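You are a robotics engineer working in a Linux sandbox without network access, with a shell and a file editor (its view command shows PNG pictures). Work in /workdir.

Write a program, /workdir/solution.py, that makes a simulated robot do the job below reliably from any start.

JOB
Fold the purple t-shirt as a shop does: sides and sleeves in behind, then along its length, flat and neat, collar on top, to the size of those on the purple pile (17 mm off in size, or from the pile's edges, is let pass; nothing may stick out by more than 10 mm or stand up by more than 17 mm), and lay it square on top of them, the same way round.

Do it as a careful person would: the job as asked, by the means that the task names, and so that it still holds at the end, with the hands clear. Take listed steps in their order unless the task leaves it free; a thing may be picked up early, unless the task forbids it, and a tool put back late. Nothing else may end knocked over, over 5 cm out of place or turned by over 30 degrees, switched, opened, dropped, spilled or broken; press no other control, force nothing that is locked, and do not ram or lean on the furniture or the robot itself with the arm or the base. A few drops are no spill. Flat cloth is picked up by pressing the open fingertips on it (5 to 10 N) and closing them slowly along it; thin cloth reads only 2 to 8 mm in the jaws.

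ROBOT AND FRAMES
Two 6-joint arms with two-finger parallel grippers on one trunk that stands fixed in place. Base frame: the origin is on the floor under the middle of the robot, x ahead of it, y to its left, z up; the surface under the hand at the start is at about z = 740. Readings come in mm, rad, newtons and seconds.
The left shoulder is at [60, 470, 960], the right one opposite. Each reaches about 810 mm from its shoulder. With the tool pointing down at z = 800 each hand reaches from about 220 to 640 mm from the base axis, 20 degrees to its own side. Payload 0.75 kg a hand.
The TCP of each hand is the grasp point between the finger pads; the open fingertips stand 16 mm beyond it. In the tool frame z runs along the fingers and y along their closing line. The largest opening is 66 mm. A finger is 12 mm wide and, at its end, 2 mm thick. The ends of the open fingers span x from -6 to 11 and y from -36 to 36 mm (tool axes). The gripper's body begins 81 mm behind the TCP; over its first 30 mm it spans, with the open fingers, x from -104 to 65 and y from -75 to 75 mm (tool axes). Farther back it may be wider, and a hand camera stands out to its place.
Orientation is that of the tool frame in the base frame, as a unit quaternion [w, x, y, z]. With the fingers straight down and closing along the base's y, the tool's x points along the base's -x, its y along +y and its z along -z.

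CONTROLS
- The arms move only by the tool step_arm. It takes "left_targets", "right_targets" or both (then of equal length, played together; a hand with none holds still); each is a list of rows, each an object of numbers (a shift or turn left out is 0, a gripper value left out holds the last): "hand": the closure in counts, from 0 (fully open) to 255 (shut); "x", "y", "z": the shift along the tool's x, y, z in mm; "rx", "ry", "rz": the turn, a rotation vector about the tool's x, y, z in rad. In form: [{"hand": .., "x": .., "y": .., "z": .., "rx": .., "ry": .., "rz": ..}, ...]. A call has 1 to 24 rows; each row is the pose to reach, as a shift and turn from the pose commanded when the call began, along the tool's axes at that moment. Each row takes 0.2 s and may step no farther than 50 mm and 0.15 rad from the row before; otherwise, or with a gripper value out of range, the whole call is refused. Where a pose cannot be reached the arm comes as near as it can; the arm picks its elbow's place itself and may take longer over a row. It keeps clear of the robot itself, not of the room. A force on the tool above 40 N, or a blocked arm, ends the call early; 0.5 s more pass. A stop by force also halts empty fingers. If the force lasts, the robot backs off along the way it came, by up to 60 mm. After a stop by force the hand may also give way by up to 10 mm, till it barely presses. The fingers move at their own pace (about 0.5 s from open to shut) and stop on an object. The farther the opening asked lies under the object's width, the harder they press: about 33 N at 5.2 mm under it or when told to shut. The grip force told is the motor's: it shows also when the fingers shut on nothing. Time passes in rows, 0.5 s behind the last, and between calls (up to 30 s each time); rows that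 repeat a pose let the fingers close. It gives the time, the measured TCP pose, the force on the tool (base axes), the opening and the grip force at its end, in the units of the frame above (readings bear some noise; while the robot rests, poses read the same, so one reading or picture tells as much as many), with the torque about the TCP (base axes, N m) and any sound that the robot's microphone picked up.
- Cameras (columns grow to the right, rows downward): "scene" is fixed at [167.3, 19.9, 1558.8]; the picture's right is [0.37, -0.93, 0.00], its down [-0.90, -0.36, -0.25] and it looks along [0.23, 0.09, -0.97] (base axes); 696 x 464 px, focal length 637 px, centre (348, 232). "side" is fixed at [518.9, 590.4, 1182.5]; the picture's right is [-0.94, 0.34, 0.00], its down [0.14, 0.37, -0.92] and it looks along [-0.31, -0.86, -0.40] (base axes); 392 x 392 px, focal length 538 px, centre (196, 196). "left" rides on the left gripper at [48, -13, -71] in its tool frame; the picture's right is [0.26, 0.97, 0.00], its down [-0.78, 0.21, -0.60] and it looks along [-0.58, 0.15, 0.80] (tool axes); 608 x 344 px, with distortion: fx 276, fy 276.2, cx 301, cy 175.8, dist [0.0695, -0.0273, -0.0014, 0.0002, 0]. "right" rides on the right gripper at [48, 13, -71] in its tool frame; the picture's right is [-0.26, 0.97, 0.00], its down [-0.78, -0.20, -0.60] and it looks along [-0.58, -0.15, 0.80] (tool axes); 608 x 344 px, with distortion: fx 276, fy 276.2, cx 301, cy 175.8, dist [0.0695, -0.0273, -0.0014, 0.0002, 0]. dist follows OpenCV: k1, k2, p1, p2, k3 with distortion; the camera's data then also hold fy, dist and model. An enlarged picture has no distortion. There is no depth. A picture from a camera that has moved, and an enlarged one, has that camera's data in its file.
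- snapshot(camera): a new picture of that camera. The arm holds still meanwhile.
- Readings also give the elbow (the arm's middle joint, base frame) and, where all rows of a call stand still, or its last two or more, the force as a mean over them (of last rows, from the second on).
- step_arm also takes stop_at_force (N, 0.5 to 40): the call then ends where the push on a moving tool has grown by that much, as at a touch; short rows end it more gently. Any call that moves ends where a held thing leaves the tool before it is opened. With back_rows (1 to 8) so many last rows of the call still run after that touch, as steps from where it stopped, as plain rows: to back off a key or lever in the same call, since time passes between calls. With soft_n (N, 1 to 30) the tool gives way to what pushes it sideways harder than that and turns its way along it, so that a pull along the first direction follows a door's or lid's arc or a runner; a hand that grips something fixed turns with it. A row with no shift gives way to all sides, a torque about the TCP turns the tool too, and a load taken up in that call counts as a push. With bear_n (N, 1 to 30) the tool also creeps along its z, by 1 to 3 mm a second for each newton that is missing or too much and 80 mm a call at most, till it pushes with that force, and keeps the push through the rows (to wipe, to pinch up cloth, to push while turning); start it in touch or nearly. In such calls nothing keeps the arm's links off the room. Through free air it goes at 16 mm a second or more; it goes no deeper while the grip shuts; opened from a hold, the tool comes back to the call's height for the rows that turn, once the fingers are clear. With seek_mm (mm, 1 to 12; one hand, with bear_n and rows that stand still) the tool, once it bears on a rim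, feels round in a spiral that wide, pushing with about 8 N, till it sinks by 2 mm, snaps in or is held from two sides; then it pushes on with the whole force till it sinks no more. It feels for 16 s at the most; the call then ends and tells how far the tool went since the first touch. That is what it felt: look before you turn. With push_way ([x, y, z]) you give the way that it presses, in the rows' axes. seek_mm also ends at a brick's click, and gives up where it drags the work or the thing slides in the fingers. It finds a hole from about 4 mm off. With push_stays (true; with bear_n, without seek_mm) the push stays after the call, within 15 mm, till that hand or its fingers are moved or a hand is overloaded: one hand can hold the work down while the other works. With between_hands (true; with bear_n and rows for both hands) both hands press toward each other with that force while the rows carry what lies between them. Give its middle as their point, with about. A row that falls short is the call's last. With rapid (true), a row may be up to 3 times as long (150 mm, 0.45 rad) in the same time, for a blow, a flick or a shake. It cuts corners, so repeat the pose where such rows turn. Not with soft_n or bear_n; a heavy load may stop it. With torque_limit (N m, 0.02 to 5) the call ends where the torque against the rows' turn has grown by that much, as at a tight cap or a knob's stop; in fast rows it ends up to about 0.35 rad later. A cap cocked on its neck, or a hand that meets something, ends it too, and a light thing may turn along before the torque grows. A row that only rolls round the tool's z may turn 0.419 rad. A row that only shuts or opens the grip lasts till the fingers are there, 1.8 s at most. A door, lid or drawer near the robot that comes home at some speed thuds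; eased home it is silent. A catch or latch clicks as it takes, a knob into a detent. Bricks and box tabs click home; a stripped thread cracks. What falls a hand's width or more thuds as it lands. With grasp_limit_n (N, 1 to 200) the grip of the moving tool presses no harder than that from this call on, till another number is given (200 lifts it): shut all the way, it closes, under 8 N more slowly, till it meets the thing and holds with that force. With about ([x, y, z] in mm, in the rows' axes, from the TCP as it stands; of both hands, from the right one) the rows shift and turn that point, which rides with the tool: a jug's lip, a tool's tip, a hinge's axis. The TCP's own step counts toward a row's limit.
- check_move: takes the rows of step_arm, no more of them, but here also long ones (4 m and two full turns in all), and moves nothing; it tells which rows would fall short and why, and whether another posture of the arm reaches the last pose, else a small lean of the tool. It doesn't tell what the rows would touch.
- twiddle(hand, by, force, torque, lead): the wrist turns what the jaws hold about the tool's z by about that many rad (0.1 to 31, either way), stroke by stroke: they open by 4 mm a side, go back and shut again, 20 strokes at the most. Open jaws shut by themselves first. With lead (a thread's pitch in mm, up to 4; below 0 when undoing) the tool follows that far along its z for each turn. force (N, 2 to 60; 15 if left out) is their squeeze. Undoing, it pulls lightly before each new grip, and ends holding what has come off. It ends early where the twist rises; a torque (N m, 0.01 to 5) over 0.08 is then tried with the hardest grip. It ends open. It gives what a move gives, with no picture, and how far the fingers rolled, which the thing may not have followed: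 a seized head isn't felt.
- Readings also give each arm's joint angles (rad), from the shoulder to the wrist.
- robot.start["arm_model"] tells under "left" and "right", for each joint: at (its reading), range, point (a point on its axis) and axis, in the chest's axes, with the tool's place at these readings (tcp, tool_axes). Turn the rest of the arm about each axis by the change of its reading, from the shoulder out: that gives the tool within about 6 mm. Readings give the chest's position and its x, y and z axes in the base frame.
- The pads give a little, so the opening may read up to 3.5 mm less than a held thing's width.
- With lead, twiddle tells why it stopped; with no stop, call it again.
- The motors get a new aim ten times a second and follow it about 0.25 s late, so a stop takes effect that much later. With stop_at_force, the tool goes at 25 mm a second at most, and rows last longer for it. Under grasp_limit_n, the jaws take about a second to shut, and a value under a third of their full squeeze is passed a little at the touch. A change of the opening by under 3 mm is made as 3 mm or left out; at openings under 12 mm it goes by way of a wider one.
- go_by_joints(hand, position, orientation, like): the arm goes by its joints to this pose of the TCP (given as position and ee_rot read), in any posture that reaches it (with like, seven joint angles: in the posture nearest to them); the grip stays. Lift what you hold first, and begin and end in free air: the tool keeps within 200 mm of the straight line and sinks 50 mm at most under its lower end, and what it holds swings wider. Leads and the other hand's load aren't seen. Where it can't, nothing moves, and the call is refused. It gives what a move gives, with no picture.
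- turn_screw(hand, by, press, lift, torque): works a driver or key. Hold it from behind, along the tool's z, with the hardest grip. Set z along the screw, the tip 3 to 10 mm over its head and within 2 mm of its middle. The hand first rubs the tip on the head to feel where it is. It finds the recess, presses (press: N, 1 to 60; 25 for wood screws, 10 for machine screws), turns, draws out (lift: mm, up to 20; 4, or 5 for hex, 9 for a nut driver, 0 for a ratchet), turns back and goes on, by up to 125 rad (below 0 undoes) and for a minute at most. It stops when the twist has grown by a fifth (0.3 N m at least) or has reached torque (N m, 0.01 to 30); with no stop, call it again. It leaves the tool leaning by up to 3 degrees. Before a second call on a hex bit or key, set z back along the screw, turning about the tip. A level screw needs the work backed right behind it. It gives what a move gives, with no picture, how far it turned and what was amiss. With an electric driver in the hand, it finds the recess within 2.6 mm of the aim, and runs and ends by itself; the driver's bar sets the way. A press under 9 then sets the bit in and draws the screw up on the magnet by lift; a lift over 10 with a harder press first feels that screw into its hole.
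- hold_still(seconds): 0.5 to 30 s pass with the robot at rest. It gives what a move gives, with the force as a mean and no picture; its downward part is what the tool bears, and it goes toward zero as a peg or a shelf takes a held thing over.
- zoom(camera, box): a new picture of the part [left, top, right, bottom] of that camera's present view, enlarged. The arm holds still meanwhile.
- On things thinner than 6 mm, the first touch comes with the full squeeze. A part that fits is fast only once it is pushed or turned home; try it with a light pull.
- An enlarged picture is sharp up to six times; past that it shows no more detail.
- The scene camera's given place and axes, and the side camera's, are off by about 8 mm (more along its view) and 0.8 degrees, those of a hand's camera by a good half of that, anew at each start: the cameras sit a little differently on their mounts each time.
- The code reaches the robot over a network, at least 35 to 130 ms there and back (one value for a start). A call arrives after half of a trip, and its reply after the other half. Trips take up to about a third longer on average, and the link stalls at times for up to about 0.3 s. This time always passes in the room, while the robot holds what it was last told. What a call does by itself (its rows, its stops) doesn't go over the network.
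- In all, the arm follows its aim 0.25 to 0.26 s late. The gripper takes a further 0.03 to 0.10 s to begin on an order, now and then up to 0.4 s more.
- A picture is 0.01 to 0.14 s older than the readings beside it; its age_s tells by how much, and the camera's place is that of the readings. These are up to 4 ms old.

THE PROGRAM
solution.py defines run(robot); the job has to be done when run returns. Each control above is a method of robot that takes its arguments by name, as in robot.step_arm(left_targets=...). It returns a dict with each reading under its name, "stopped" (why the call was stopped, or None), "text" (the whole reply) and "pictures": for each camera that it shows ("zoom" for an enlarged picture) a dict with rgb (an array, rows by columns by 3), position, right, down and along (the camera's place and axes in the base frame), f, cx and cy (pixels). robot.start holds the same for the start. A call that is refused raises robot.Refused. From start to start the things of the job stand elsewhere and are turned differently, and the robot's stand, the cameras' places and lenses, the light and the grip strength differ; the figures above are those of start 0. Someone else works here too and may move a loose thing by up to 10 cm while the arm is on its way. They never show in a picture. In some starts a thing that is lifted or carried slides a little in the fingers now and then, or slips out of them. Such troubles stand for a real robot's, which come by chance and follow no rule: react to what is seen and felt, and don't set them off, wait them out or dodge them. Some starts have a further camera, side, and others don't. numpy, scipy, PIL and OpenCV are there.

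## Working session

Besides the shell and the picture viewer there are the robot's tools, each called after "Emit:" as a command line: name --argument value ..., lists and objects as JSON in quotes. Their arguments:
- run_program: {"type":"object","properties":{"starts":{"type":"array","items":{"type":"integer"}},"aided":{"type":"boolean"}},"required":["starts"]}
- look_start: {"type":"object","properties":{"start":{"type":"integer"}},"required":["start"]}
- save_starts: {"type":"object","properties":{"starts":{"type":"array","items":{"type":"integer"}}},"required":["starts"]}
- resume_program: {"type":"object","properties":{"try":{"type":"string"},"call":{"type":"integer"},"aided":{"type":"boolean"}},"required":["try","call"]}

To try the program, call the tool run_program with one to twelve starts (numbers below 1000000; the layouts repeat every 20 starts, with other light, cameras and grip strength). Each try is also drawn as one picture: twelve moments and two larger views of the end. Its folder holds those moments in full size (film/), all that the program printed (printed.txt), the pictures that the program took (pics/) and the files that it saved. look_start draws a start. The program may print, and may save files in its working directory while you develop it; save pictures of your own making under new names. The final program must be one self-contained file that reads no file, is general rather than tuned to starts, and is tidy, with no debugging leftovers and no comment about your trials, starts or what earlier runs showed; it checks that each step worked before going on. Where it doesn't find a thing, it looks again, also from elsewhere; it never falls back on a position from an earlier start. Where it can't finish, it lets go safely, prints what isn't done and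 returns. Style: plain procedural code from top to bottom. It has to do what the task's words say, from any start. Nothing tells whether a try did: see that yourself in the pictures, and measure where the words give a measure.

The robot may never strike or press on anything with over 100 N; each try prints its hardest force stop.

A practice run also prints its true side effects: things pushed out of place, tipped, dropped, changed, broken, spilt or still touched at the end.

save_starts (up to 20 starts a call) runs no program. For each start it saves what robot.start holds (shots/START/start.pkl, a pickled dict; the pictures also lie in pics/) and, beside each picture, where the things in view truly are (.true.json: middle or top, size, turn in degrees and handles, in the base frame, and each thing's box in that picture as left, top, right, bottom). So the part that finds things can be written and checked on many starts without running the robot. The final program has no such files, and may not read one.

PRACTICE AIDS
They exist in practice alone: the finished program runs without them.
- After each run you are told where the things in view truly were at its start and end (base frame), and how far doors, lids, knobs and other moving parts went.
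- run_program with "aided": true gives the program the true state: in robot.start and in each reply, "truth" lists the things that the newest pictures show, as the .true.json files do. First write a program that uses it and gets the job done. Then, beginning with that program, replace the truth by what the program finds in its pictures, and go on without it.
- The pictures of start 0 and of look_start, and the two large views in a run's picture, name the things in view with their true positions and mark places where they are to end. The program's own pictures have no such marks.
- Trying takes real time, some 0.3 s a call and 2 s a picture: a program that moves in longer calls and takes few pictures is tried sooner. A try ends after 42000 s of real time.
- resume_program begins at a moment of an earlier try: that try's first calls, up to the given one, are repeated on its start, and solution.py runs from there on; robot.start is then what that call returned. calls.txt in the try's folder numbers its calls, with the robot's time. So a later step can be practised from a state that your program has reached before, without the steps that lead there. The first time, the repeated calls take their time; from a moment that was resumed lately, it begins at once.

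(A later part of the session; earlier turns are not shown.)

Emit:
run_program --starts '[206,211,204,203,202,217,208,200,207,209,213,215]' --aided true

```text
start 206: the program ran to its end; ended at 214 s after 161 calls; force stops 0; side effects: wk pile was pushed out of place; picture: runs/039_start206/film.png
truly, at the start (base frame, mm): purple t-shirt middle [431.0, 20.0, 742.0], its own corners (two of the hem, then the upper outer ends) [[200.0, -147.0, 742.0], [200.0, 186.0, 742.0], [546.0, 272.0, 743.0], [546.0, -232.0, 743.0]], the middle of its top edge [634.0, 20.0, 742.0], 100% lying open; folded purple t-shirt middle [321.0, 401.0, 771.0], turned -94.0 degrees; folded purple t-shirt middle [331.0, 388.0, 750.0], turned -97.0 degrees
truly, at the end (base frame, mm): purple t-shirt middle [313.0, 388.0, 784.0], its own corners (two of the hem, then the upper outer ends) [[430.0, 398.0, 775.0], [414.0, 338.0, 772.0], [356.0, 439.0, 791.0], [332.0, 340.0, 774.0]], the middle of its top edge [414.0, 384.0, 777.0], 26% lying open; folded purple t-shirt middle [330.0, 388.0, 750.0], turned -98.0 degrees; folded purple t-shirt middle [304.0, 478.0, 771.0], turned -73.0 degrees; confetti tube middle [570.0, -474.0, 845.0], turned -95.0 degrees; bubble tub middle [568.0, -467.0, 1172.0], turned -89.0 degrees; confetti tube middle [575.0, -557.0, 845.0], turned -88.0 degrees
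Not done: laying it square on the pile (the shirt stands out from the pile by about 37 mm).

start 211: the program ran to its end; ended at 199 s after 160 calls; force stops 0; side effects: none; picture: runs/039_start211/film.png
truly, at the start (base frame, mm): purple t-shirt middle [431.0, 20.0, 742.0], its own corners (two of the hem, then the upper outer ends) [[200.0, -147.0, 742.0], [200.0, 186.0, 742.0], [546.0, 272.0, 743.0], [546.0, -232.0, 743.0]], the middle of its top edge [634.0, 20.0, 742.0], 100% lying open; folded purple t-shirt middle [330.0, 419.0, 771.0], turned -59.0 degrees; folded purple t-shirt middle [342.0, 414.0, 750.0], turned -61.0 degrees; confetti tube middle [570.0, -474.0, 845.0], turned -95.0 degrees
truly, at the end (base frame, mm): purple t-shirt middle [322.0, 418.0, 794.0], its own corners (two of the hem, then the upper outer ends) [[379.0, 521.0, 787.0], [409.0, 428.0, 793.0], [340.0, 466.0, 789.0], [371.0, 402.0, 795.0]], the middle of its top edge [415.0, 475.0, 783.0], 28% lying open; folded purple t-shirt middle [330.0, 419.0, 771.0], turned -59.0 degrees; folded purple t-shirt middle [342.0, 414.0, 750.0], turned -61.0 degrees; confetti tube middle [570.0, -474.0, 845.0], turned -95.0 degrees
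Not done: laying it square on the pile (the shirt stands out from the pile by about 20 mm).

start 204: the program ran to its end; ended at 213 s after 169 calls; force stops 0; side effects: none; picture: runs/039_start204/film.png
truly, at the start (base frame, mm): purple t-shirt middle [431.0, 20.0, 742.0], its own corners (two of the hem, then the upper outer ends) [[200.0, -147.0, 742.0], [200.0, 186.0, 742.0], [546.0, 272.0, 743.0], [546.0, -232.0, 743.0]], the middle of its top edge [634.0, 20.0, 742.0], 100% lying open; folded purple t-shirt middle [319.0, 380.0, 771.0], turned -68.0 degrees; folded purple t-shirt middle [332.0, 377.0, 750.0], turned -70.0 degrees; confetti tube middle [570.0, -474.0, 845.0], turned -95.0 degrees
truly, at the end (base frame, mm): purple t-shirt middle [319.0, 373.0, 794.0], its own corners (two of the hem, then the upper outer ends) [[366.0, 466.0, 786.0], [420.0, 388.0, 786.0], [350.0, 416.0, 798.0], [365.0, 338.0, 804.0]], the middle of its top edge [406.0, 423.0, 783.0], 27% lying open; folded purple t-shirt middle [320.0, 377.0, 771.0], turned -67.0 degrees; folded purple t-shirt middle [332.0, 377.0, 750.0], turned -70.0 degrees; confetti tube middle [570.0, -474.0, 845.0], turned -95.0 degrees; confetti tube middle [575.0, -557.0, 845.0], turned -88.0 degrees
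Not done: laying it square on the pile (the shirt stands out from the pile by about 23 mm).

start 203: the program ran to its end; ended at 206 s after 167 calls; force stops 0; side effects: none; picture: runs/039_start203/film.png
truly, at the start (base frame, mm): purple t-shirt middle [431.0, 20.0, 742.0], its own corners (two of the hem, then the upper outer ends) [[200.0, -147.0, 742.0], [200.0, 186.0, 742.0], [546.0, 272.0, 743.0], [546.0, -232.0, 743.0]], the middle of its top edge [634.0, 20.0, 742.0], 100% lying open; folded purple t-shirt middle [357.0, 418.0, 771.0], turned -108.0 degrees; folded purple t-shirt middle [363.0, 409.0, 750.0], turned -111.0 degrees; confetti tube middle [570.0, -474.0, 845.0], turned -95.0 degrees
truly, at the end (base frame, mm): purple t-shirt middle [338.0, 411.0, 781.0], its own corners (two of the hem, then the upper outer ends) [[438.0, 398.0, 780.0], [399.0, 354.0, 770.0], [403.0, 442.0, 792.0], [353.0, 352.0, 777.0]], the middle of its top edge [446.0, 387.0, 770.0], 26% lying open; folded purple t-shirt middle [366.0, 437.0, 750.0], turned -104.0 degrees; folded purple t-shirt middle [376.0, 512.0, 771.0], turned -96.0 degrees; confetti tube middle [570.0, -474.0, 845.0], turned -95.0 degrees; confetti tube middle [575.0, -557.0, 845.0], turned -88.0 degrees
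Not done: laying it square on the pile (the shirt stands out from the pile by about 88 mm).

start 202: the program ran to its end; ended at 200 s after 158 calls; force stops 0; side effects: none; picture: runs/039_start202/film.png
truly, at the start (base frame, mm): purple t-shirt middle [431.0, 20.0, 742.0], its own corners (two of the hem, then the upper outer ends) [[200.0, -147.0, 742.0], [200.0, 186.0, 742.0], [546.0, 272.0, 743.0], [546.0, -232.0, 743.0]], the middle of its top edge [634.0, 20.0, 742.0], 100% lying open; folded purple t-shirt middle [455.0, 488.0, 771.0], turned -69.0 degrees; folded purple t-shirt middle [468.0, 486.0, 750.0], turned -71.0 degrees
truly, at the end (base frame, mm): purple t-shirt middle [446.0, 483.0, 792.0], its own corners (two of the hem, then the upper outer ends) [[527.0, 542.0, 790.0], [518.0, 481.0, 790.0], [472.0, 546.0, 791.0], [499.0, 458.0, 800.0]], the middle of its top edge [549.0, 522.0, 787.0], 29% lying open; folded purple t-shirt middle [451.0, 505.0, 771.0], turned -78.0 degrees; folded purple t-shirt middle [468.0, 487.0, 750.0], turned -72.0 degrees; confetti tube middle [570.0, -474.0, 845.0], turned -95.0 degrees; bubble tub middle [568.0, -467.0, 1172.0], turned -89.0 degrees; confetti tube middle [575.0, -557.0, 845.0], turned -88.0 degrees
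Not done: laying it square on the pile (the shirt stands out from the pile by about 22 mm).

start 217: the program ran to its end; ended at 206 s after 161 calls; force stops 0; side effects: wk pile was pushed out of place; picture: runs/039_start217/film.png
truly, at the start (base frame, mm): purple t-shirt middle [431.0, 20.0, 742.0], its own corners (two of the hem, then the upper outer ends) [[200.0, -147.0, 742.0], [200.0, 186.0, 742.0], [546.0, 272.0, 743.0], [546.0, -232.0, 743.0]], the middle of its top edge [634.0, 20.0, 742.0], 100% lying open; folded purple t-shirt middle [306.0, 505.0, 771.0], turned -95.0 degrees
truly, at the end (base frame, mm): purple t-shirt middle [298.0, 489.0, 786.0], its own corners (two of the hem, then the upper outer ends) [[410.0, 508.0, 788.0], [392.0, 465.0, 774.0], [349.0, 535.0, 793.0], [310.0, 442.0, 774.0]], the middle of its top edge [404.0, 494.0, 791.0], 25% lying open; folded purple t-shirt middle [316.0, 492.0, 750.0], turned -97.0 degrees; folded purple t-shirt middle [294.0, 567.0, 771.0], turned -76.0 degrees; confetti tube middle [570.0, -474.0, 845.0], turned -95.0 degrees; bubble tub middle [568.0, -467.0, 1172.0], turned -89.0 degrees; confetti tube middle [575.0, -557.0, 845.0], turned -88.0 degrees
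Not done: laying it square on the pile (the shirt stands out from the pile by about 73 mm).

start 208: the program ran to its end; ended at 74 s after 69 calls; force stops 2, the hardest at 40 N; side effects: none; picture: runs/039_start208/film.png
truly, at the start (base frame, mm): purple t-shirt middle [431.0, 20.0, 742.0], its own corners (two of the hem, then the upper outer ends) [[200.0, -147.0, 742.0], [200.0, 186.0, 742.0], [546.0, 272.0, 743.0], [546.0, -232.0, 743.0]], the middle of its top edge [634.0, 20.0, 742.0], 100% lying open; folded purple t-shirt middle [398.0, 431.0, 771.0], turned -93.0 degrees; folded purple t-shirt middle [408.0, 419.0, 750.0], turned -96.0 degrees
truly, at the end (base frame, mm): purple t-shirt middle [487.0, -91.0, 744.0], its own corners (two of the hem, then the upper outer ends) [[273.0, -112.0, 749.0], [282.0, 70.0, 742.0], [613.0, 120.0, 742.0], [590.0, -94.0, 761.0]], the middle of its top edge [682.0, -138.0, 742.0], 78% lying open; folded purple t-shirt middle [398.0, 431.0, 771.0], turned -93.0 degrees; folded purple t-shirt middle [408.0, 419.0, 750.0], turned -96.0 degrees; confetti tube middle [570.0, -474.0, 845.0], turned -95.0 degrees; confetti tube middle [575.0, -557.0, 845.0], turned -88.0 degrees
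STOP 67.6 ['pinch', 'look_from_above'] stopped in row 3 (left hand): the force on the tool passed its limit a
SHORT 67.6 ['pinch', 'look_from_above']
SHORT 68.8 ['pinch', 'look_from_above']
Not done: folding the sides in, folding the shirt along its length, laying it square on the pile (a pose was out of reach).
STOP 70.1 ['_run_code', 'put_down'] stopped in row 3 (left hand): the force on the tool passed its limit a

start 200: the program ran to its end; ended at 206 s after 160 calls; force stops 0; side effects: none; picture: runs/039_start200/film.png
truly, at the start (base frame, mm): purple t-shirt middle [431.0, 20.0, 742.0], its own corners (two of the hem, then the upper outer ends) [[200.0, -147.0, 742.0], [200.0, 186.0, 742.0], [546.0, 272.0, 743.0], [546.0, -232.0, 743.0]], the middle of its top edge [634.0, 20.0, 742.0], 100% lying open; folded purple t-shirt middle [380.0, 494.0, 771.0], turned -59.0 degrees; folded purple t-shirt middle [392.0, 489.0, 750.0], turned -62.0 degrees
truly, at the end (base frame, mm): purple t-shirt middle [375.0, 493.0, 792.0], its own corners (two of the hem, then the upper outer ends) [[441.0, 603.0, 786.0], [474.0, 498.0, 784.0], [394.0, 528.0, 786.0], [431.0, 478.0, 796.0]], the middle of its top edge [457.0, 548.0, 785.0], 29% lying open; folded purple t-shirt middle [382.0, 492.0, 771.0], turned -58.0 degrees; folded purple t-shirt middle [392.0, 489.0, 750.0], turned -62.0 degrees; confetti tube middle [570.0, -474.0, 845.0], turned -95.0 degrees; bubble tub middle [568.0, -467.0, 1172.0], turned -89.0 degrees; confetti tube middle [575.0, -557.0, 845.0], turned -88.0 degrees
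Not done: laying it square on the pile (the shirt stands out from the pile by about 23 mm).

start 207: the program ran to its end; ended at 207 s after 157 calls; force stops 0; side effects: none; picture: runs/039_start207/film.png
truly, at the start (base frame, mm): purple t-shirt middle [431.0, 20.0, 742.0], its own corners (two of the hem, then the upper outer ends) [[200.0, -147.0, 742.0], [200.0, 186.0, 742.0], [546.0, 272.0, 743.0], [546.0, -232.0, 743.0]], the middle of its top edge [634.0, 20.0, 742.0], 100% lying open; folded purple t-shirt middle [378.0, 486.0, 771.0], turned -71.0 degrees; folded purple t-shirt middle [391.0, 485.0, 750.0], turned -73.0 degrees; bubble tub middle [568.0, -467.0, 1172.0], turned -89.0 degrees
truly, at the end (base frame, mm): purple t-shirt middle [381.0, 474.0, 793.0], its own corners (two of the hem, then the upper outer ends) [[467.0, 571.0, 793.0], [472.0, 480.0, 787.0], [408.0, 543.0, 792.0], [431.0, 436.0, 804.0]], the middle of its top edge [475.0, 528.0, 783.0], 28% lying open; folded purple t-shirt middle [378.0, 486.0, 771.0], turned -71.0 degrees; folded purple t-shirt middle [391.0, 485.0, 750.0], turned -73.0 degrees; confetti tube middle [570.0, -474.0, 845.0], turned -95.0 degrees; bubble tub middle [568.0, -467.0, 1172.0], turned -89.0 degrees; confetti tube middle [575.0, -557.0, 845.0], turned -88.0 degrees
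Not done: laying it square on the pile (the shirt stands out from the pile by about 20 mm).

start 209: the program ran to its end; ended at 213 s after 157 calls; force stops 0; side effects: none; picture: runs/039_start209/film.png
truly, at the start (base frame, mm): purple t-shirt middle [431.0, 20.0, 742.0], its own corners (two of the hem, then the upper outer ends) [[200.0, -147.0, 742.0], [200.0, 186.0, 742.0], [546.0, 272.0, 743.0], [546.0, -232.0, 743.0]], the middle of its top edge [634.0, 20.0, 742.0], 100% lying open; folded purple t-shirt middle [361.0, 522.0, 771.0], turned -75.0 degrees; folded purple t-shirt middle [374.0, 524.0, 750.0], turned -77.0 degrees
truly, at the end (base frame, mm): purple t-shirt middle [358.0, 519.0, 793.0], its own corners (two of the hem, then the upper outer ends) [[452.0, 605.0, 791.0], [433.0, 497.0, 783.0], [390.0, 572.0, 789.0], [398.0, 488.0, 803.0]], the middle of its top edge [461.0, 551.0, 783.0], 28% lying open; folded purple t-shirt middle [361.0, 522.0, 771.0], turned -75.0 degrees; folded purple t-shirt middle [374.0, 524.0, 750.0], turned -77.0 degrees; confetti tube middle [570.0, -474.0, 845.0], turned -95.0 degrees; confetti tube middle [575.0, -557.0, 845.0], turned -88.0 degrees
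Not done: laying it square on the pile (the shirt stands out from the pile by about 25 mm).

start 213: the program ran to its end; ended at 199 s after 156 calls; force stops 0; side effects: none; picture: runs/039_start213/film.png
truly, at the start (base frame, mm): purple t-shirt middle [431.0, 20.0, 742.0], its own corners (two of the hem, then the upper outer ends) [[200.0, -147.0, 742.0], [200.0, 186.0, 742.0], [546.0, 272.0, 743.0], [546.0, -232.0, 743.0]], the middle of its top edge [634.0, 20.0, 742.0], 100% lying open; folded purple t-shirt middle [389.0, 455.0, 771.0], turned -98.0 degrees; folded purple t-shirt middle [398.0, 440.0, 750.0], turned -101.0 degrees; confetti tube middle [570.0, -474.0, 845.0], turned -95.0 degrees
truly, at the end (base frame, mm): purple t-shirt middle [384.0, 450.0, 793.0], its own corners (two of the hem, then the upper outer ends) [[501.0, 487.0, 787.0], [457.0, 398.0, 783.0], [428.0, 494.0, 794.0], [407.0, 412.0, 799.0]], the middle of its top edge [476.0, 442.0, 783.0], 27% lying open; folded purple t-shirt middle [389.0, 455.0, 771.0], turned -98.0 degrees; folded purple t-shirt middle [398.0, 440.0, 750.0], turned -101.0 degrees; confetti tube middle [570.0, -474.0, 845.0], turned -95.0 degrees; confetti tube middle [575.0, -557.0, 845.0], turned -88.0 degrees
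Not done: laying it square on the pile (the shirt stands out from the pile by about 22 mm).

start 215: the program ran to its end; ended at 221 s after 167 calls; force stops 0; side effects: none; picture: runs/039_start215/film.png
truly, at the start (base frame, mm): purple t-shirt middle [431.0, 20.0, 742.0], its own corners (two of the hem, then the upper outer ends) [[200.0, -147.0, 742.0], [200.0, 186.0, 742.0], [546.0, 272.0, 743.0], [546.0, -232.0, 743.0]], the middle of its top edge [634.0, 20.0, 742.0], 100% lying open; folded purple t-shirt middle [385.0, 490.0, 771.0], turned -80.0 degrees
truly, at the end (base frame, mm): purple t-shirt middle [379.0, 484.0, 792.0], its own corners (two of the hem, then the upper outer ends) [[471.0, 562.0, 792.0], [459.0, 449.0, 790.0], [422.0, 526.0, 789.0], [424.0, 453.0, 797.0]], the middle of its top edge [481.0, 511.0, 783.0], 29% lying open; folded purple t-shirt middle [398.0, 490.0, 750.0], turned -83.0 degrees; confetti tube middle [570.0, -474.0, 845.0], turned -95.0 degrees; confetti tube middle [575.0, -557.0, 845.0], turned -88.0 degrees
Not done: laying it square on the pile (the shirt stands out from the pile by about 25 mm).
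```

```bash
cd /workdir/dev; ls; wc -l p*.py; cat p6_pile.py
```

```text
build.sh
cal1.py
ck.py
cl.py
cs.py
cv.py
dbg.py
dr.py
dry.py
dry2.py
dry3.py
e1.py
e2.py
e3.py
e4.py
e5.py
e6.py
e7.py
e8.py
e9.py
ev.py
fr.py
fs.py
h12.py
hs.py
insp.py
keys.py
lib0.py
lib1.py
lib2.py
lib3.py
lib4.py
lib5.py
look.py
lt.py
mk.sh
mkr.sh
mkx.sh
mont.py
old028
old031
old_p5_scoop.py
old_turn.py
out.txt
ov.py
p1_base.py
p2_vis.py
p3_move.py
p4_side.py
p5_len.py
p6_look.py
p6_pile.py
p7_run.py
ps.py
pv.py
r1.py
r2.py
r3.py
r4.py
st.py
t1.py
t10.py
t11.py
t2.py
t3.py
t4.py
t5.py
t6.py
t7.py
t8.py
t9.py
tc.py
tips.py
tr.py
tv.py
tv.sh
v.py
v2.py
v3.py
va.py
var.py
vi.py
vis0.py
vl.py
vr.py
vt.py
x1.py
x2.py
x3.py
   64 p1_base.py
  165 p2_vis.py
  325 p3_move.py
  169 p4_side.py
  109 p5_len.py
  175 p6_look.py
  143 p6_pile.py
   43 p7_run.py
   12 ps.py
   77 pv.py
 1282 total


# ---------------------------------------------------------------- laying it on the pile

SCOOP_TILT, SCOOP_OPENING = 58.0, 56.0
SCOOP_DEPTH = 48.0   # how far the lower finger goes in under the packet's edge
SCOOP_X = 11.0       # how far from the packet's middle, toward the collar, its weight is balanced


def lower_finger(axes, opening):
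    """From between the fingertips to the lower one."""
    return -np.sign(axes[2, 1]) * axes[:, 1] * (opening / 2 + 1)


def page_axes(turn, tilt, side):
    """Rotation of the hand that holds the packet's side edge, from a tilt of -58 on the table to +62 on the pile."""
    across = 90 + side * turn
    return facing(across, tilt, across, side=side) @ Rot.from_euler("y", -10, degrees=True).as_matrix()


def take_packet(robot, guess, length, side):
    """The hand on the pile's side slides its lower finger under that edge of the packet, while the other one
    holds the packet down, and shuts. Returns the packet's frame and size, and the held point in that frame."""
    hand, other = HANDS[::side]
    packet, size = locate_packet(robot, guess, length)
    axes = page_axes(packet[2], -SCOOP_TILT, side)
    inward, sideways = unit(bearing(axes[:, 2])), unit(bearing(axes[:, 2]) + 90)
    goal = to_base(packet, [SCOOP_X, side * (size[1] / 2 - SCOOP_DEPTH)])
    axes = aim_for(hand, np.r_[goal, TABLE + 25], axes)[1]

    def lower_tip():
        return tip_of(hand) + lower_finger(tool_pose(hand)[1], SCOOP_OPENING)

    # Feel for the table beside the packet: a true touch bends the lower finger, which the opening shows.
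    beside = goal - (SCOOP_DEPTH + 30) * inward
    move(robot, *[{hand: (np.r_[beside, z] - lower_finger(axes, SCOOP_OPENING), axes, SCOOP_OPENING)}
                  for z in (820, 775, 760)])
    free_gap = NOW[hand + "_finger_gap"]
    for _ in range(5):
        move(robot, shifted([hand], [0, 0, -25]), step=5, stop_at_force=8)
        if NOW[hand + "_finger_gap"] < free_gap - 0.25:
            break
    else:
        raise Slipped("the table was not felt")
    upper = 2 * tip_of(hand) - lower_tip()
    seen = fingertip_in(picture(robot, "scene"), upper + [0, 0, TABLE + 1 - lower_tip()[2]], bearing(inward))
    error = (aim_for(hand, upper, axes)[0] - upper)[:2] if seen is None else upper[:2] - seen
    log("error", error, lower_tip(), seen is None)  #D
    goal = goal + error

    spot = to_base(packet, [SCOOP_X, -25 * side])
    outward = bearing(spot - SHOULDER[other][:2])
    move(robot, {other: ([*spot, 830], leaning(other, [*spot, TABLE], (outward + 90) % 180, outward), 40)},
         {other: ([*spot, 785],)}, {other: ([*spot, TABLE + 6],), "rows": 3})

    # The finger only skims the table, and moves from side to side so that the cloth does not cling to it.
    edge = AIM[hand][0] + np.r_[goal - (SCOOP_DEPTH + 6) * inward - lower_tip()[:2], 0]
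    ways = []
    for k in range(1, 10):
        shift = (SCOOP_DEPTH + 6) * k / 9 * inward + 20 * (-1) ** k * (k < 9) * sideways
        ways.append({hand: (edge + np.r_[shift, np.interp(k / 9, [0.3, 0.8], [0, 4])],), "rows": 2})
    move(robot, {hand: (edge,), "rows": 4})
    move(robot, *ways)
    make_up(robot, {hand: tip_of(hand) + np.r_[goal - lower_tip()[:2], 0]}, tolerance=4)
    log("scoop", to_frame([*goal, bearing(inward)], lower_tip()[:2]), lower_tip()[2])  #D
    mark(robot, "under")  #D
    move(robot, {hand: ([*(lower_tip()[:2] + 2 * inward), tip_of(hand)[2] - 4], None, 0), "rows": 4}, {"rows": 2},
         grasp_limit_n=30)
    if NOW[hand + "_finger_gap"] < 3:
        draw_out(robot, hand)
        raise Slipped("the fingers did not get under the cloth")
    held = to_frame(packet, tip_of(hand)[:2] - error) + [0, 8 * side]
    log("held", held, size, NOW[hand + "_finger_gap"])  #D
    withdraw(robot, [other])
    mark(robot, "scooped")  #D
    return packet, size, held


def draw_out(robot, hand):
    """Lifts the upper finger off the cloth and draws the lower one out from under it."""
    opening = V("loose", 22)
    move(robot, {hand: (AIM[hand][0] - lower_finger(AIM[hand][1], opening - 6), None, opening), "rows": 3})
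    back = -unit(bearing(AIM[hand][1][:, 2]))
    move(robot, shifted([hand], np.r_[80 * back, 4]), shifted([hand], np.r_[95 * back, 60]), step=18)


def turn_onto_pile(robot, guess, length, pile, side):
    """Draws the packet across the pile by its edge and turns it back like a page, so that its front comes up.
    It trails flat behind the hand, and passes the upright quickly and with its lower edge resting on the table,
    so that the flaps in it cannot drop out."""
    hand = HANDS[side < 0]
    packet, size, held = take_packet(robot, guess, length, side)
    hanging, half = abs(held[1]) + size[1] / 2, size[1] / 2
    pile = np.r_[to_base(pile, [-1, -2 * side]), pile[2]]

    def way(across, height, tilt):
        tip = np.r_[to_base(pile, [held[0], side * across]), PILE_TOP + height]
        while stretch(hand, tip, page_axes(pile[2], tilt, side)) > 571 and abs(tilt) > 2:
            tilt -= np.sign(tilt)
        return {hand: aim_for(hand, tip, page_axes(pile[2], tilt, side))}

    low = hanging - (PILE_TOP - TABLE) + V("top", -16)
    move(robot, {hand: ([*(tip_of(hand)[:2] + [0, 40 * side]), TABLE + 78], page_axes(packet[2], -50, side))},
         way(-half - 40, 45, -50), way(-half + 20, 63, -50), way(half - 60, 78, -45), way(half + 15, 78, -35),
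         way(half + 90, 76, -14), way(half + 117, low, 10), way(half + 60, low + 1, 34), way(half - 15, low + 6, 58),
         way(half - 75, 70, 66), way(half - hanging + 14, 46, 64), way(half - hanging, 24, 62), step=90, rapid=True)
    if not holds(hand):
        raise Slipped("the shirt slipped out of the fingers")
    end = np.r_[to_base(pile, held * [1, -1]), PILE_TOP + 24]
    make_up(robot, {hand: aim_for(hand, end, AIM[hand][1])[0]}, (1, 1, 1), tolerance=3.5)
    state(robot, "laid")  #D
    draw_out(robot, hand)
    state(robot, "out")  #D


def pat_down(robot, pile, side):
    """Presses flat, with a light touch, what the grip and the turn have raised."""
    hand = HANDS[side < 0]
    for x, y in ((10, -58), (65, -52), (-62, -55), (-72, 0), (-62, 55), (0, 58), (60, 52), (35, 5)):
        spot = to_base(pile, [x, side * y])
        axes = facing(90 + pile[2], np.clip((330 - spot[0]) / 3, 0, 28), 180)
        up, near, down = (aim_for(hand, np.r_[spot, PILE_TOP + z], axes) for z in (70, 36, -4))
        move(robot, {hand: (*up, 32)}, {hand: near, "rows": 2})
        move(robot, {hand: down}, step=5, stop_at_force=4)
        move(robot, {hand: up, "rows": 3})
        state(robot, f"tip {x} {y}")  #D


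def check_pile(robot, pile, side, before):
    """Looks whether the table is clear of the shirt, and from above whether the pile has kept its outline."""
    move(robot, shifted([HANDS[side < 0]], [0, 0, 50]))
    reach = pile_reach(look_at(robot, pile, side), pile, side)
    if reach is None:
        reach = pile_reach(look_at(robot, pile, side, 90 + side * pile[2], 30, 290), pile, side)
    withdraw(robot)
    scene = picture(robot, "scene")
    purple = on_plane(scene, np.argwhere(colour_masks(scene)[0])[:, ::-1], PILE_TOP)
    if reach is None or (np.abs(to_frame(pile, purple)) > before[:2] + 55).any(1).sum() > 300:
        raise Failed("the shirt does not lie neatly on the pile")
    log("check", reach - before)  #D
    if (reach - before).max() > 17:
        raise Failed(f"the shirt stands out from the pile by about {(reach - before).max():.0f} mm")
```

```bash
cd /workdir/dev; cat p1_base.py p3_move.py
```

```text
import cv2
import numpy as np
from scipy.optimize import least_squares
from scipy.spatial import cKDTree
from scipy.spatial.transform import Rotation as Rot

HANDS = ("left", "right")
SHOULDER = {"left": np.array([60.0, 470, 960]), "right": np.array([60.0, -470, 960])}
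SIGN = {"left": 1, "right": -1}
TABLE = 741.0
TIP = 16.0      # the fingertips stand this far beyond the TCP
WRIST = 216.0   # the wrist joint lies this far behind the fingertips

# Half outline of the shirt in its own frame: x from the hem to the collar, y from its middle.
HALF_SHIRT = np.array([(0, 166.5), (264, 166.5), (249, 204.5), (338, 260.5), (346, 252), (396, 172),
                       (439, 66), (450.5, 53), (440.5, 37.5), (434, 10), (434, 0)], float)
SHIRT = np.vstack([HALF_SHIRT, (HALF_SHIRT[::-1] * [1, -1])[1:]])
HEM_CORNER, SLEEVE_CORNER = HALF_SHIRT[0], HALF_SHIRT[3]
SHOULDER_X, COLLAR_X = 429.0, 448.0
PURPLE = np.array([114.0, 86, 142])


class Failed(Exception):
    """A step that could not be done."""


# ---------------------------------------------------------------- plane geometry

def unit(azimuth):
    return np.array([np.cos(np.radians(azimuth)), np.sin(np.radians(azimuth))])


def bearing(v):
    return np.degrees(np.arctan2(v[1], v[0]))


def to_base(frame, points):
    """Points of a plane frame (x, y, degrees) in the base frame."""
    return np.asarray(points, float) @ np.array([unit(frame[2]), unit(frame[2] + 90)]) + frame[:2]


def to_frame(frame, points):
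    return (np.asarray(points, float) - frame[:2]) @ np.array([unit(frame[2]), unit(frame[2] + 90)]).T


def outline_distance(points, polygon):
    """Signed distance of each point from the nearest side of a closed polygon."""
    sides = np.roll(polygon, -1, 0) - polygon
    rel = points[:, None] - polygon
    along = np.clip((rel * sides).sum(-1) / (sides * sides).sum(-1), 0, 1)
    rel = rel - along[..., None] * sides
    dist = np.linalg.norm(rel, axis=-1)
    i, k = np.arange(len(points)), dist.argmin(1)
    return dist[i, k] * np.sign(sides[k, 0] * rel[i, k, 1] - sides[k, 1] * rel[i, k, 0])


def fit_line(u, v, slope_weight=30.0):
    """Robust line v(u) as polynomial coefficients; a short stretch is taken as nearly level."""
    middle = np.median(u)
    keep = slice(None, None, max(1, len(u) // 80))
    fit = least_squares(lambda c: np.r_[c[0] * (u[keep] - middle) + c[1] - v[keep], slope_weight * c[0]],
                        [0, np.median(v)], loss="soft_l1", f_scale=1.5, x_scale=[0.01, 1]).x
    return np.array([fit[0], fit[1] - fit[0] * middle])


# ---------------------------------------------------------------- moving the arms

AIM = {}     # per hand: the commanded fingertip point, tool rotation and opening
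NOW = {}     # the latest readings
MOUNT = {}   # per hand: its camera's place in the tool frame
SCENE = {}   # the scene camera's calibrated place and axes


class Slipped(Failed):
    """The cloth left the jaws."""


def tool_pose(hand):
    """Measured fingertip point and tool rotation."""
    axes = Rot.from_quat(np.roll(NOW[hand + "_ee_rot"], -1)).as_matrix()
    return np.array(NOW[hand + "_position"], float) + TIP * axes[:, 2], axes


def tip_of(hand):
    return tool_pose(hand)[0]


def facing(closing=90.0, tilt=0.0, toward=0.0, roll=0.0, side=1):
    """Tool rotation: jaws closing along an azimuth, fingers leaning by tilt toward an azimuth, then
    rolled about their own axis (degrees). With side -1 it is the mirror image in the base's x-z plane."""
    upright = Rot.from_euler("z", closing - 90, degrees=True).as_matrix() @ np.diag([-1.0, 1, -1])
    lean = Rot.from_rotvec(np.r_[unit(toward - 90), 0] * np.radians(tilt)).as_matrix()
    mirror = np.diag([1.0, side, 1])
    return mirror @ lean @ upright @ Rot.from_euler("z", roll, degrees=True).as_matrix() @ mirror


def blend(a, b, share):
    return a @ Rot.from_rotvec(Rot.from_matrix(a.T @ b).as_rotvec() * share).as_matrix()


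def stretch(hand, tip, axes):
    """Distance of the wrist from the shoulder."""
    return np.linalg.norm(np.array(tip, float) - WRIST * axes[:, 2] - SHOULDER[hand])


def leaning(hand, tip, closing, toward, least=0, side=1, limit=571):
    """The rotation with the least tilt toward the azimuth that reaches the point in comfort."""
    for tilt in range(least, 50):
        axes = facing(closing, tilt, toward, side=side)
        if stretch(hand, tip, axes) < limit:
            break
    return axes


def give(hand, point):
    """Millimetres by which the soft arm yields to one newton there."""
    return (np.linalg.norm(np.array(point[:2]) - SHOULDER[hand][:2]) / 560) ** 2 / 0.9


def plan_rows(ways, step, turn_step):
    """Rows of poses from the commanded ones through the ways, for the hands named in them."""
    last = {hand: AIM[hand] for hand in HANDS if any(hand in way for way in ways)}
    rows = []
    for way in ways:
        goal, count = {}, way.get("rows", 1)
        for hand, pose in last.items():
            asked = list(way.get(hand, ())) + [None] * 3
            goal[hand] = [old if new is None else new for old, new in zip(pose, asked)]
            goal[hand][0] = np.array(goal[hand][0], float)
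            turn = Rot.from_matrix(pose[1].T @ goal[hand][1]).magnitude()
            count = max(count, np.linalg.norm(goal[hand][0] - pose[0]) / step, turn / turn_step)
        count = int(np.ceil(count))
        for share in np.arange(1, count + 1) / count:
            rows.append({hand: [pose[0] + share * (goal[hand][0] - pose[0]),
                                blend(pose[1], goal[hand][1], share), goal[hand][2]] for hand, pose in last.items()})
        last = goal
    return rows


def as_target(hand, pose):
    tip, axes, _ = AIM[hand]
    shift = axes.T @ ((pose[0] - TIP * pose[1][:, 2]) - (tip - TIP * axes[:, 2]))
    turn = Rot.from_matrix(axes.T @ pose[1]).as_rotvec()
    return dict(zip(("x", "y", "z", "rx", "ry", "rz"), map(float, np.r_[shift, turn])),
                hand=int(round(255 * (1 - pose[2] / 66))))


def nearest_row(rows):
    def distance(row):
        return sum(np.linalg.norm(pose[0] - tip_of(hand))
                   + 100 * Rot.from_matrix(pose[1].T @ tool_pose(hand)[1]).magnitude() for hand, pose in row.items())
    return int(np.argmin([distance(row) for row in rows]))


def move(robot, *ways, step=40.0, retries=2, **options):
    """Plays ways of the form {hand: (fingertip point, rotation, opening), "rows": least number of rows};
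    what is left out or None stays as it is. Returns whether a touch ended it, where one was asked for."""
    turn_step = 0.44 if options.get("rapid") else 0.13
    rows = plan_rows(ways, step, turn_step)
    while rows:
        part, rows = rows[:24], rows[24:]
        reply = robot.step_arm(**{hand + "_targets": [as_target(hand, row[hand]) for row in part]
                                  for hand in part[0]}, **options)
        NOW.update(reply)
        if not reply["stopped"]:
            short = "out of reach" in reply["text"]
            AIM.update(part[nearest_row(part)] if short else part[-1])
            trace(part)  #D
            if short and max(np.linalg.norm(pose[0] - AIM[hand][0]) for hand, pose in part[-1].items()) > 25:
                raise Failed("a pose was out of reach")
            continue
        reached = nearest_row(part)
        if "as was asked" in reply["stopped"]:
            for hand, pose in part[reached].items():
                line = part[-1][hand][0] - AIM[hand][0]
                AIM[hand] = [pose[0] + line * (line @ (tip_of(hand) - pose[0])) / max(line @ line, 1), *pose[1:]]
            trace(part)  #D
            return True
        for hand, pose in part[reached].items():
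            AIM[hand] = [*tool_pose(hand), pose[2]]
        trace(part)  #D
        if "left the tool" in reply["stopped"] and not any(holds(hand) for hand in part[0]):
            raise Slipped("the cloth slipped out of the fingers")
        if retries == 0:
            raise Failed("an arm was stopped: " + reply["stopped"])
        retries -= 1
        rows = plan_rows(part[min(reached + 1, len(part) - 1):] + rows, step, turn_step)
    return False


def shifted(hands, shift):
    return {hand: (AIM[hand][0] + shift,) for hand in hands}


def make_up(robot, goals, weights=(1, 1, 0), tolerance=2.5):
    """Makes up for what the soft arms lack to the fingertip points."""
    lack = {hand: np.clip((goal - tip_of(hand)) * weights, -18, 18) for hand, goal in goals.items()}
    if max(np.linalg.norm(v) for v in lack.values()) > tolerance:
        move(robot, {hand: (AIM[hand][0] + v,) for hand, v in lack.items()}, step=15)


def withdraw(robot, hands=HANDS):
    """Takes the hands up and aside, out of the scene camera's view of the shirt."""
    ways = [{}, {}]
    for hand in hands:
        rest = np.array([280, 310 * SIGN[hand], 950.0])
        tip = AIM[hand][0]
        ways[0][hand] = (np.r_[tip[:2] + 0.2 * (rest - tip)[:2], max(tip[2], 840)],)
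        ways[1][hand] = (rest, facing(), 66)
    move(robot, *ways)


def stand_aside(robot, attempt):
    """Takes empty hands to another place, in case they hide something from the scene camera."""
    if all(AIM[hand][2] > 0 for hand in HANDS):
        move(robot, {hand: ([340, (400 + 60 * attempt) * SIGN[hand], 1000], facing()) for hand in HANDS})


def holds(hand):
    return AIM[hand][2] == 0 and NOW[hand + "_finger_gap"] > 0.7


def put_down(robot):
    """Lowers what the hands hold, opens them and takes them clear."""
    for hand in filter(holds, HANDS):
        tip = tip_of(hand)
        if tip[2] > 800:
            move(robot, {hand: ([max(tip[0], 250), *tip[1:]],)})
            move(robot, {hand: ([*AIM[hand][0][:2], 800],)}, step=10, stop_at_force=15)
    move(robot, {**{hand: (AIM[hand][0] + [0, 0, 10], None, max(AIM[hand][2], 30)) for hand in HANDS}, "rows": 3})
    withdraw(robot)


def with_retries(robot, step, *arguments):
    """Does a step. Where the cloth is missed or slips, the hands let go and begin it anew, with a new look."""
    for _ in range(2):
        try:
            return step(robot, *arguments)
        except Slipped as trouble:
            print(f"Trying again: {trouble}.")
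            put_down(robot)
    return step(robot, *arguments)


# ---------------------------------------------------------------- looking

def picture(robot, camera):
    """A new picture, with the camera's place and axes as far as they are calibrated."""
    pic = dict(robot.snapshot(camera=camera)["pictures"][camera])
    u, _, v = np.linalg.svd(np.array([pic["right"], pic["down"], pic["along"]], float).T)
    pic.update(place=np.array(pic["position"], float), axes=u @ v)
    if camera == "scene":
        pic.update(SCENE)
    elif camera in MOUNT:
        tip, axes = tool_pose(camera)
        pic["place"] = tip + axes @ (MOUNT[camera] - [0, 0, TIP])
    return pic


def scene_edges(robot, z):
    return edge_points(picture(robot, "scene"), z)


def calibrate_scene(pic, frame):
    """Finds the scene camera's height and lean from the outline of the flat shirt. Returns the shirt's frame."""
    def camera(step):
        return dict(place=pic["place"] + [0, 0, step[0]],
                    axes=Rot.from_rotvec([*step[1:3], 0], degrees=True).as_matrix() @ pic["axes"])

    def misfit(step):
        points = to_frame(frame + step[3:], on_plane({**pic, **camera(step)}, pixels, TABLE + 1))
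        return np.r_[outline_distance(points, SHIRT) + 0.8, step[:3] * [0.15, 2, 2]]

    pixels = edge_pixels(pic)
    pixels = pixels[np.abs(outline_distance(to_frame(frame, on_plane(pic, pixels, TABLE + 1)), SHIRT)) < 10]
    pixels = pixels[::max(1, len(pixels) // 300)]
    step = least_squares(misfit, np.zeros(6), loss="soft_l1").x
    SCENE.update(camera(step))
    log("scene", step)  #D
    return frame + step[3:]


def fingertip_corners(shade, hand):
    """Pixels of the four inner corners of the open fingertips, which are darker and greyer than all behind them."""
    shade = shade[:, ::SIGN[hand]]
    corners = []
    for (x0, x1, y0, y1), directions in (((130, 260, 50, 170), ((1, -1), (1, 0.27))),
                                         ((340, 470, 100, 230), ((-0.15, -1), (-1, -0.17)))):
        window = cv2.resize(np.ascontiguousarray(shade[y0:y1, x0:x1]), None, fx=4, fy=4, interpolation=cv2.INTER_CUBIC)
        dark = (window <= np.mean(np.percentile(window, [8, 75]))).astype(np.uint8)
        _, labels, stats, _ = cv2.connectedComponentsWithStats(cv2.morphologyEx(dark, cv2.MORPH_OPEN, np.ones((5, 5))))
        finger = np.argwhere(labels == (1 + stats[1:, 4].argmax() if len(stats) > 1 else 0))[:, ::-1]
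        for direction in directions:
            reach = finger @ direction / np.hypot(*direction)
            corners.append([x0, y0] + (finger[reach > reach.max() - 1.5].mean(0) - 1.5) / 4)
    corners = np.array(corners)
    if hand == "right":
        corners[:, 0] = shade.shape[1] - 1 - corners[:, 0]
    return corners


def calibrate_mount(hand, pics):
    """Finds the hand camera's place on its gripper from where it sees the open fingertips (last picture: now)."""
    axes = tool_pose(hand)[1].T @ pics[-1]["axes"]
    tips = np.array([[5.8, -33.1, TIP], [-3.8, -32.9, TIP], [5.8, 33.1, TIP], [-3.8, 32.9, TIP]]) * [1, SIGN[hand], 1]
    nominal = np.array([48, -13 * SIGN[hand], -71.0])
    shades = [shade_of(pic) for pic in pics]
    best, MOUNT[hand] = 4.0, nominal
    for shade in shades + [np.max(shades, 0), np.median(shades, 0)]:
        seen = fingertip_corners(shade, hand)
        fit = least_squares(lambda place: (project(pics[-1], tips, place, axes) - seen).ravel(), nominal)
        if np.abs(fit.fun).max() < best and np.linalg.norm(fit.x - nominal) < 20:
            best, MOUNT[hand] = np.abs(fit.fun).max(), fit.x
    log("mount", hand, MOUNT[hand], best)  #D


def shirt_outline(creases):
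    """Outline of the shirt with the sides folded at the creases {side: line |y|(x)}."""
    halves = []
    for side in (1, -1):
        half = HALF_SHIRT
        if side in creases:
            hem, shoulder = np.polyval(creases[side], [0, SHOULDER_X])
            shoulder_x = np.interp(shoulder, HALF_SHIRT[7:2:-1, 1], HALF_SHIRT[7:2:-1, 0])
            half = np.vstack([(0, hem), (shoulder_x, shoulder), HALF_SHIRT[7:]])
        halves.append(half * [1, side])
    return np.vstack([halves[0], halves[1][-2::-1]])


def locate_shirt(robot, creases, guess=None, part=None):
    """Frame of the shirt (the middle of its hem and the direction of its collar) and the edge points seen."""
    outline = shirt_outline(creases)
    for attempt in range(3):
        pic = picture(robot, "scene")
        if guess is None or attempt:
            guess = search_shape(pic, outline, TABLE + 2, range(-40, 41, 4))
        points = edge_points(pic, TABLE + 2)
        frame = fit_shape(points, outline, guess, part)
        if frame is not None:
            log("shirt", frame)  #D
            return frame, points
        stand_aside(robot, attempt)
    raise Failed("the shirt was not found")


def shirt_corners(points, frame, side):
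    """Corners of the hem and of the sleeve on that side, and whether each is wholly in view;
    one that is not is taken to be where the frame puts it."""
    corners, in_view = [], []
    for corner, direction in ((HEM_CORNER, 135), (SLEEVE_CORNER, 75)):
        expected, direction = to_base(frame, corner * [1, side]), frame[2] + side * direction
        seen = corner_near(points, expected, direction, 40)
        flanks = [0] if seen is None else (points[np.linalg.norm(points - seen, axis=1) < 24] - seen) @ unit(direction + 90)
        in_view.append(min(-min(flanks), max(flanks)) > 9)
        corners.append(seen if in_view[-1] else expected)
    log("view", in_view)  #D
    return corners, in_view


def survey(robot):
    """Finds the shirt and ties the scene camera to the hands, which look at the sleeves from close by."""
    pics = {hand: [robot.start["pictures"][hand]] for hand in HANDS if hand in robot.start["pictures"]}
    withdraw(robot)
    for hand in HANDS:
        pics.setdefault(hand, []).append(picture(robot, hand))
    frame, _ = locate_shirt(robot, {})
    frame = calibrate_scene(picture(robot, "scene"), frame)
    expected = {hand: to_base(frame, SLEEVE_CORNER * [1, side]) for hand, side in SIGN.items()}
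    for height in (850, 785):
        way = {}
        for hand, corner in expected.items():
            tip = np.r_[corner - [12, 8 * SIGN[hand]], height]
            way[hand] = (tip, leaning(hand, tip, 90, -20, side=SIGN[hand]))
        move(robot, way)
        for hand in HANDS:
            pics[hand].append(picture(robot, hand))
    found = {}
    for hand in HANDS:
        calibrate_mount(hand, pics[hand])
        corner = corner_near(edge_points(picture(robot, hand)), expected[hand], frame[2] + 75 * SIGN[hand], 55)
        found[hand] = expected[hand] if corner is None else corner
    turn = np.clip(bearing(found["left"] - found["right"]) - bearing(expected["left"] - expected["right"]), -3, 3)
    shift = sum(found.values()) / 2 - to_base([0, 0, turn], sum(expected.values()) / 2)
    tie = np.r_[shift, turn]
    SCENE.update(place=np.r_[to_base(tie, SCENE["place"][:2]), SCENE["place"][2]],
                 axes=Rot.from_euler("z", turn, degrees=True).as_matrix() @ SCENE["axes"])
    log("survey", *found.values(), to_base(tie, frame[:2]), frame[2] + turn)  #D
    withdraw(robot)
    return np.r_[to_base(tie, frame[:2]), frame[2] + turn]
```

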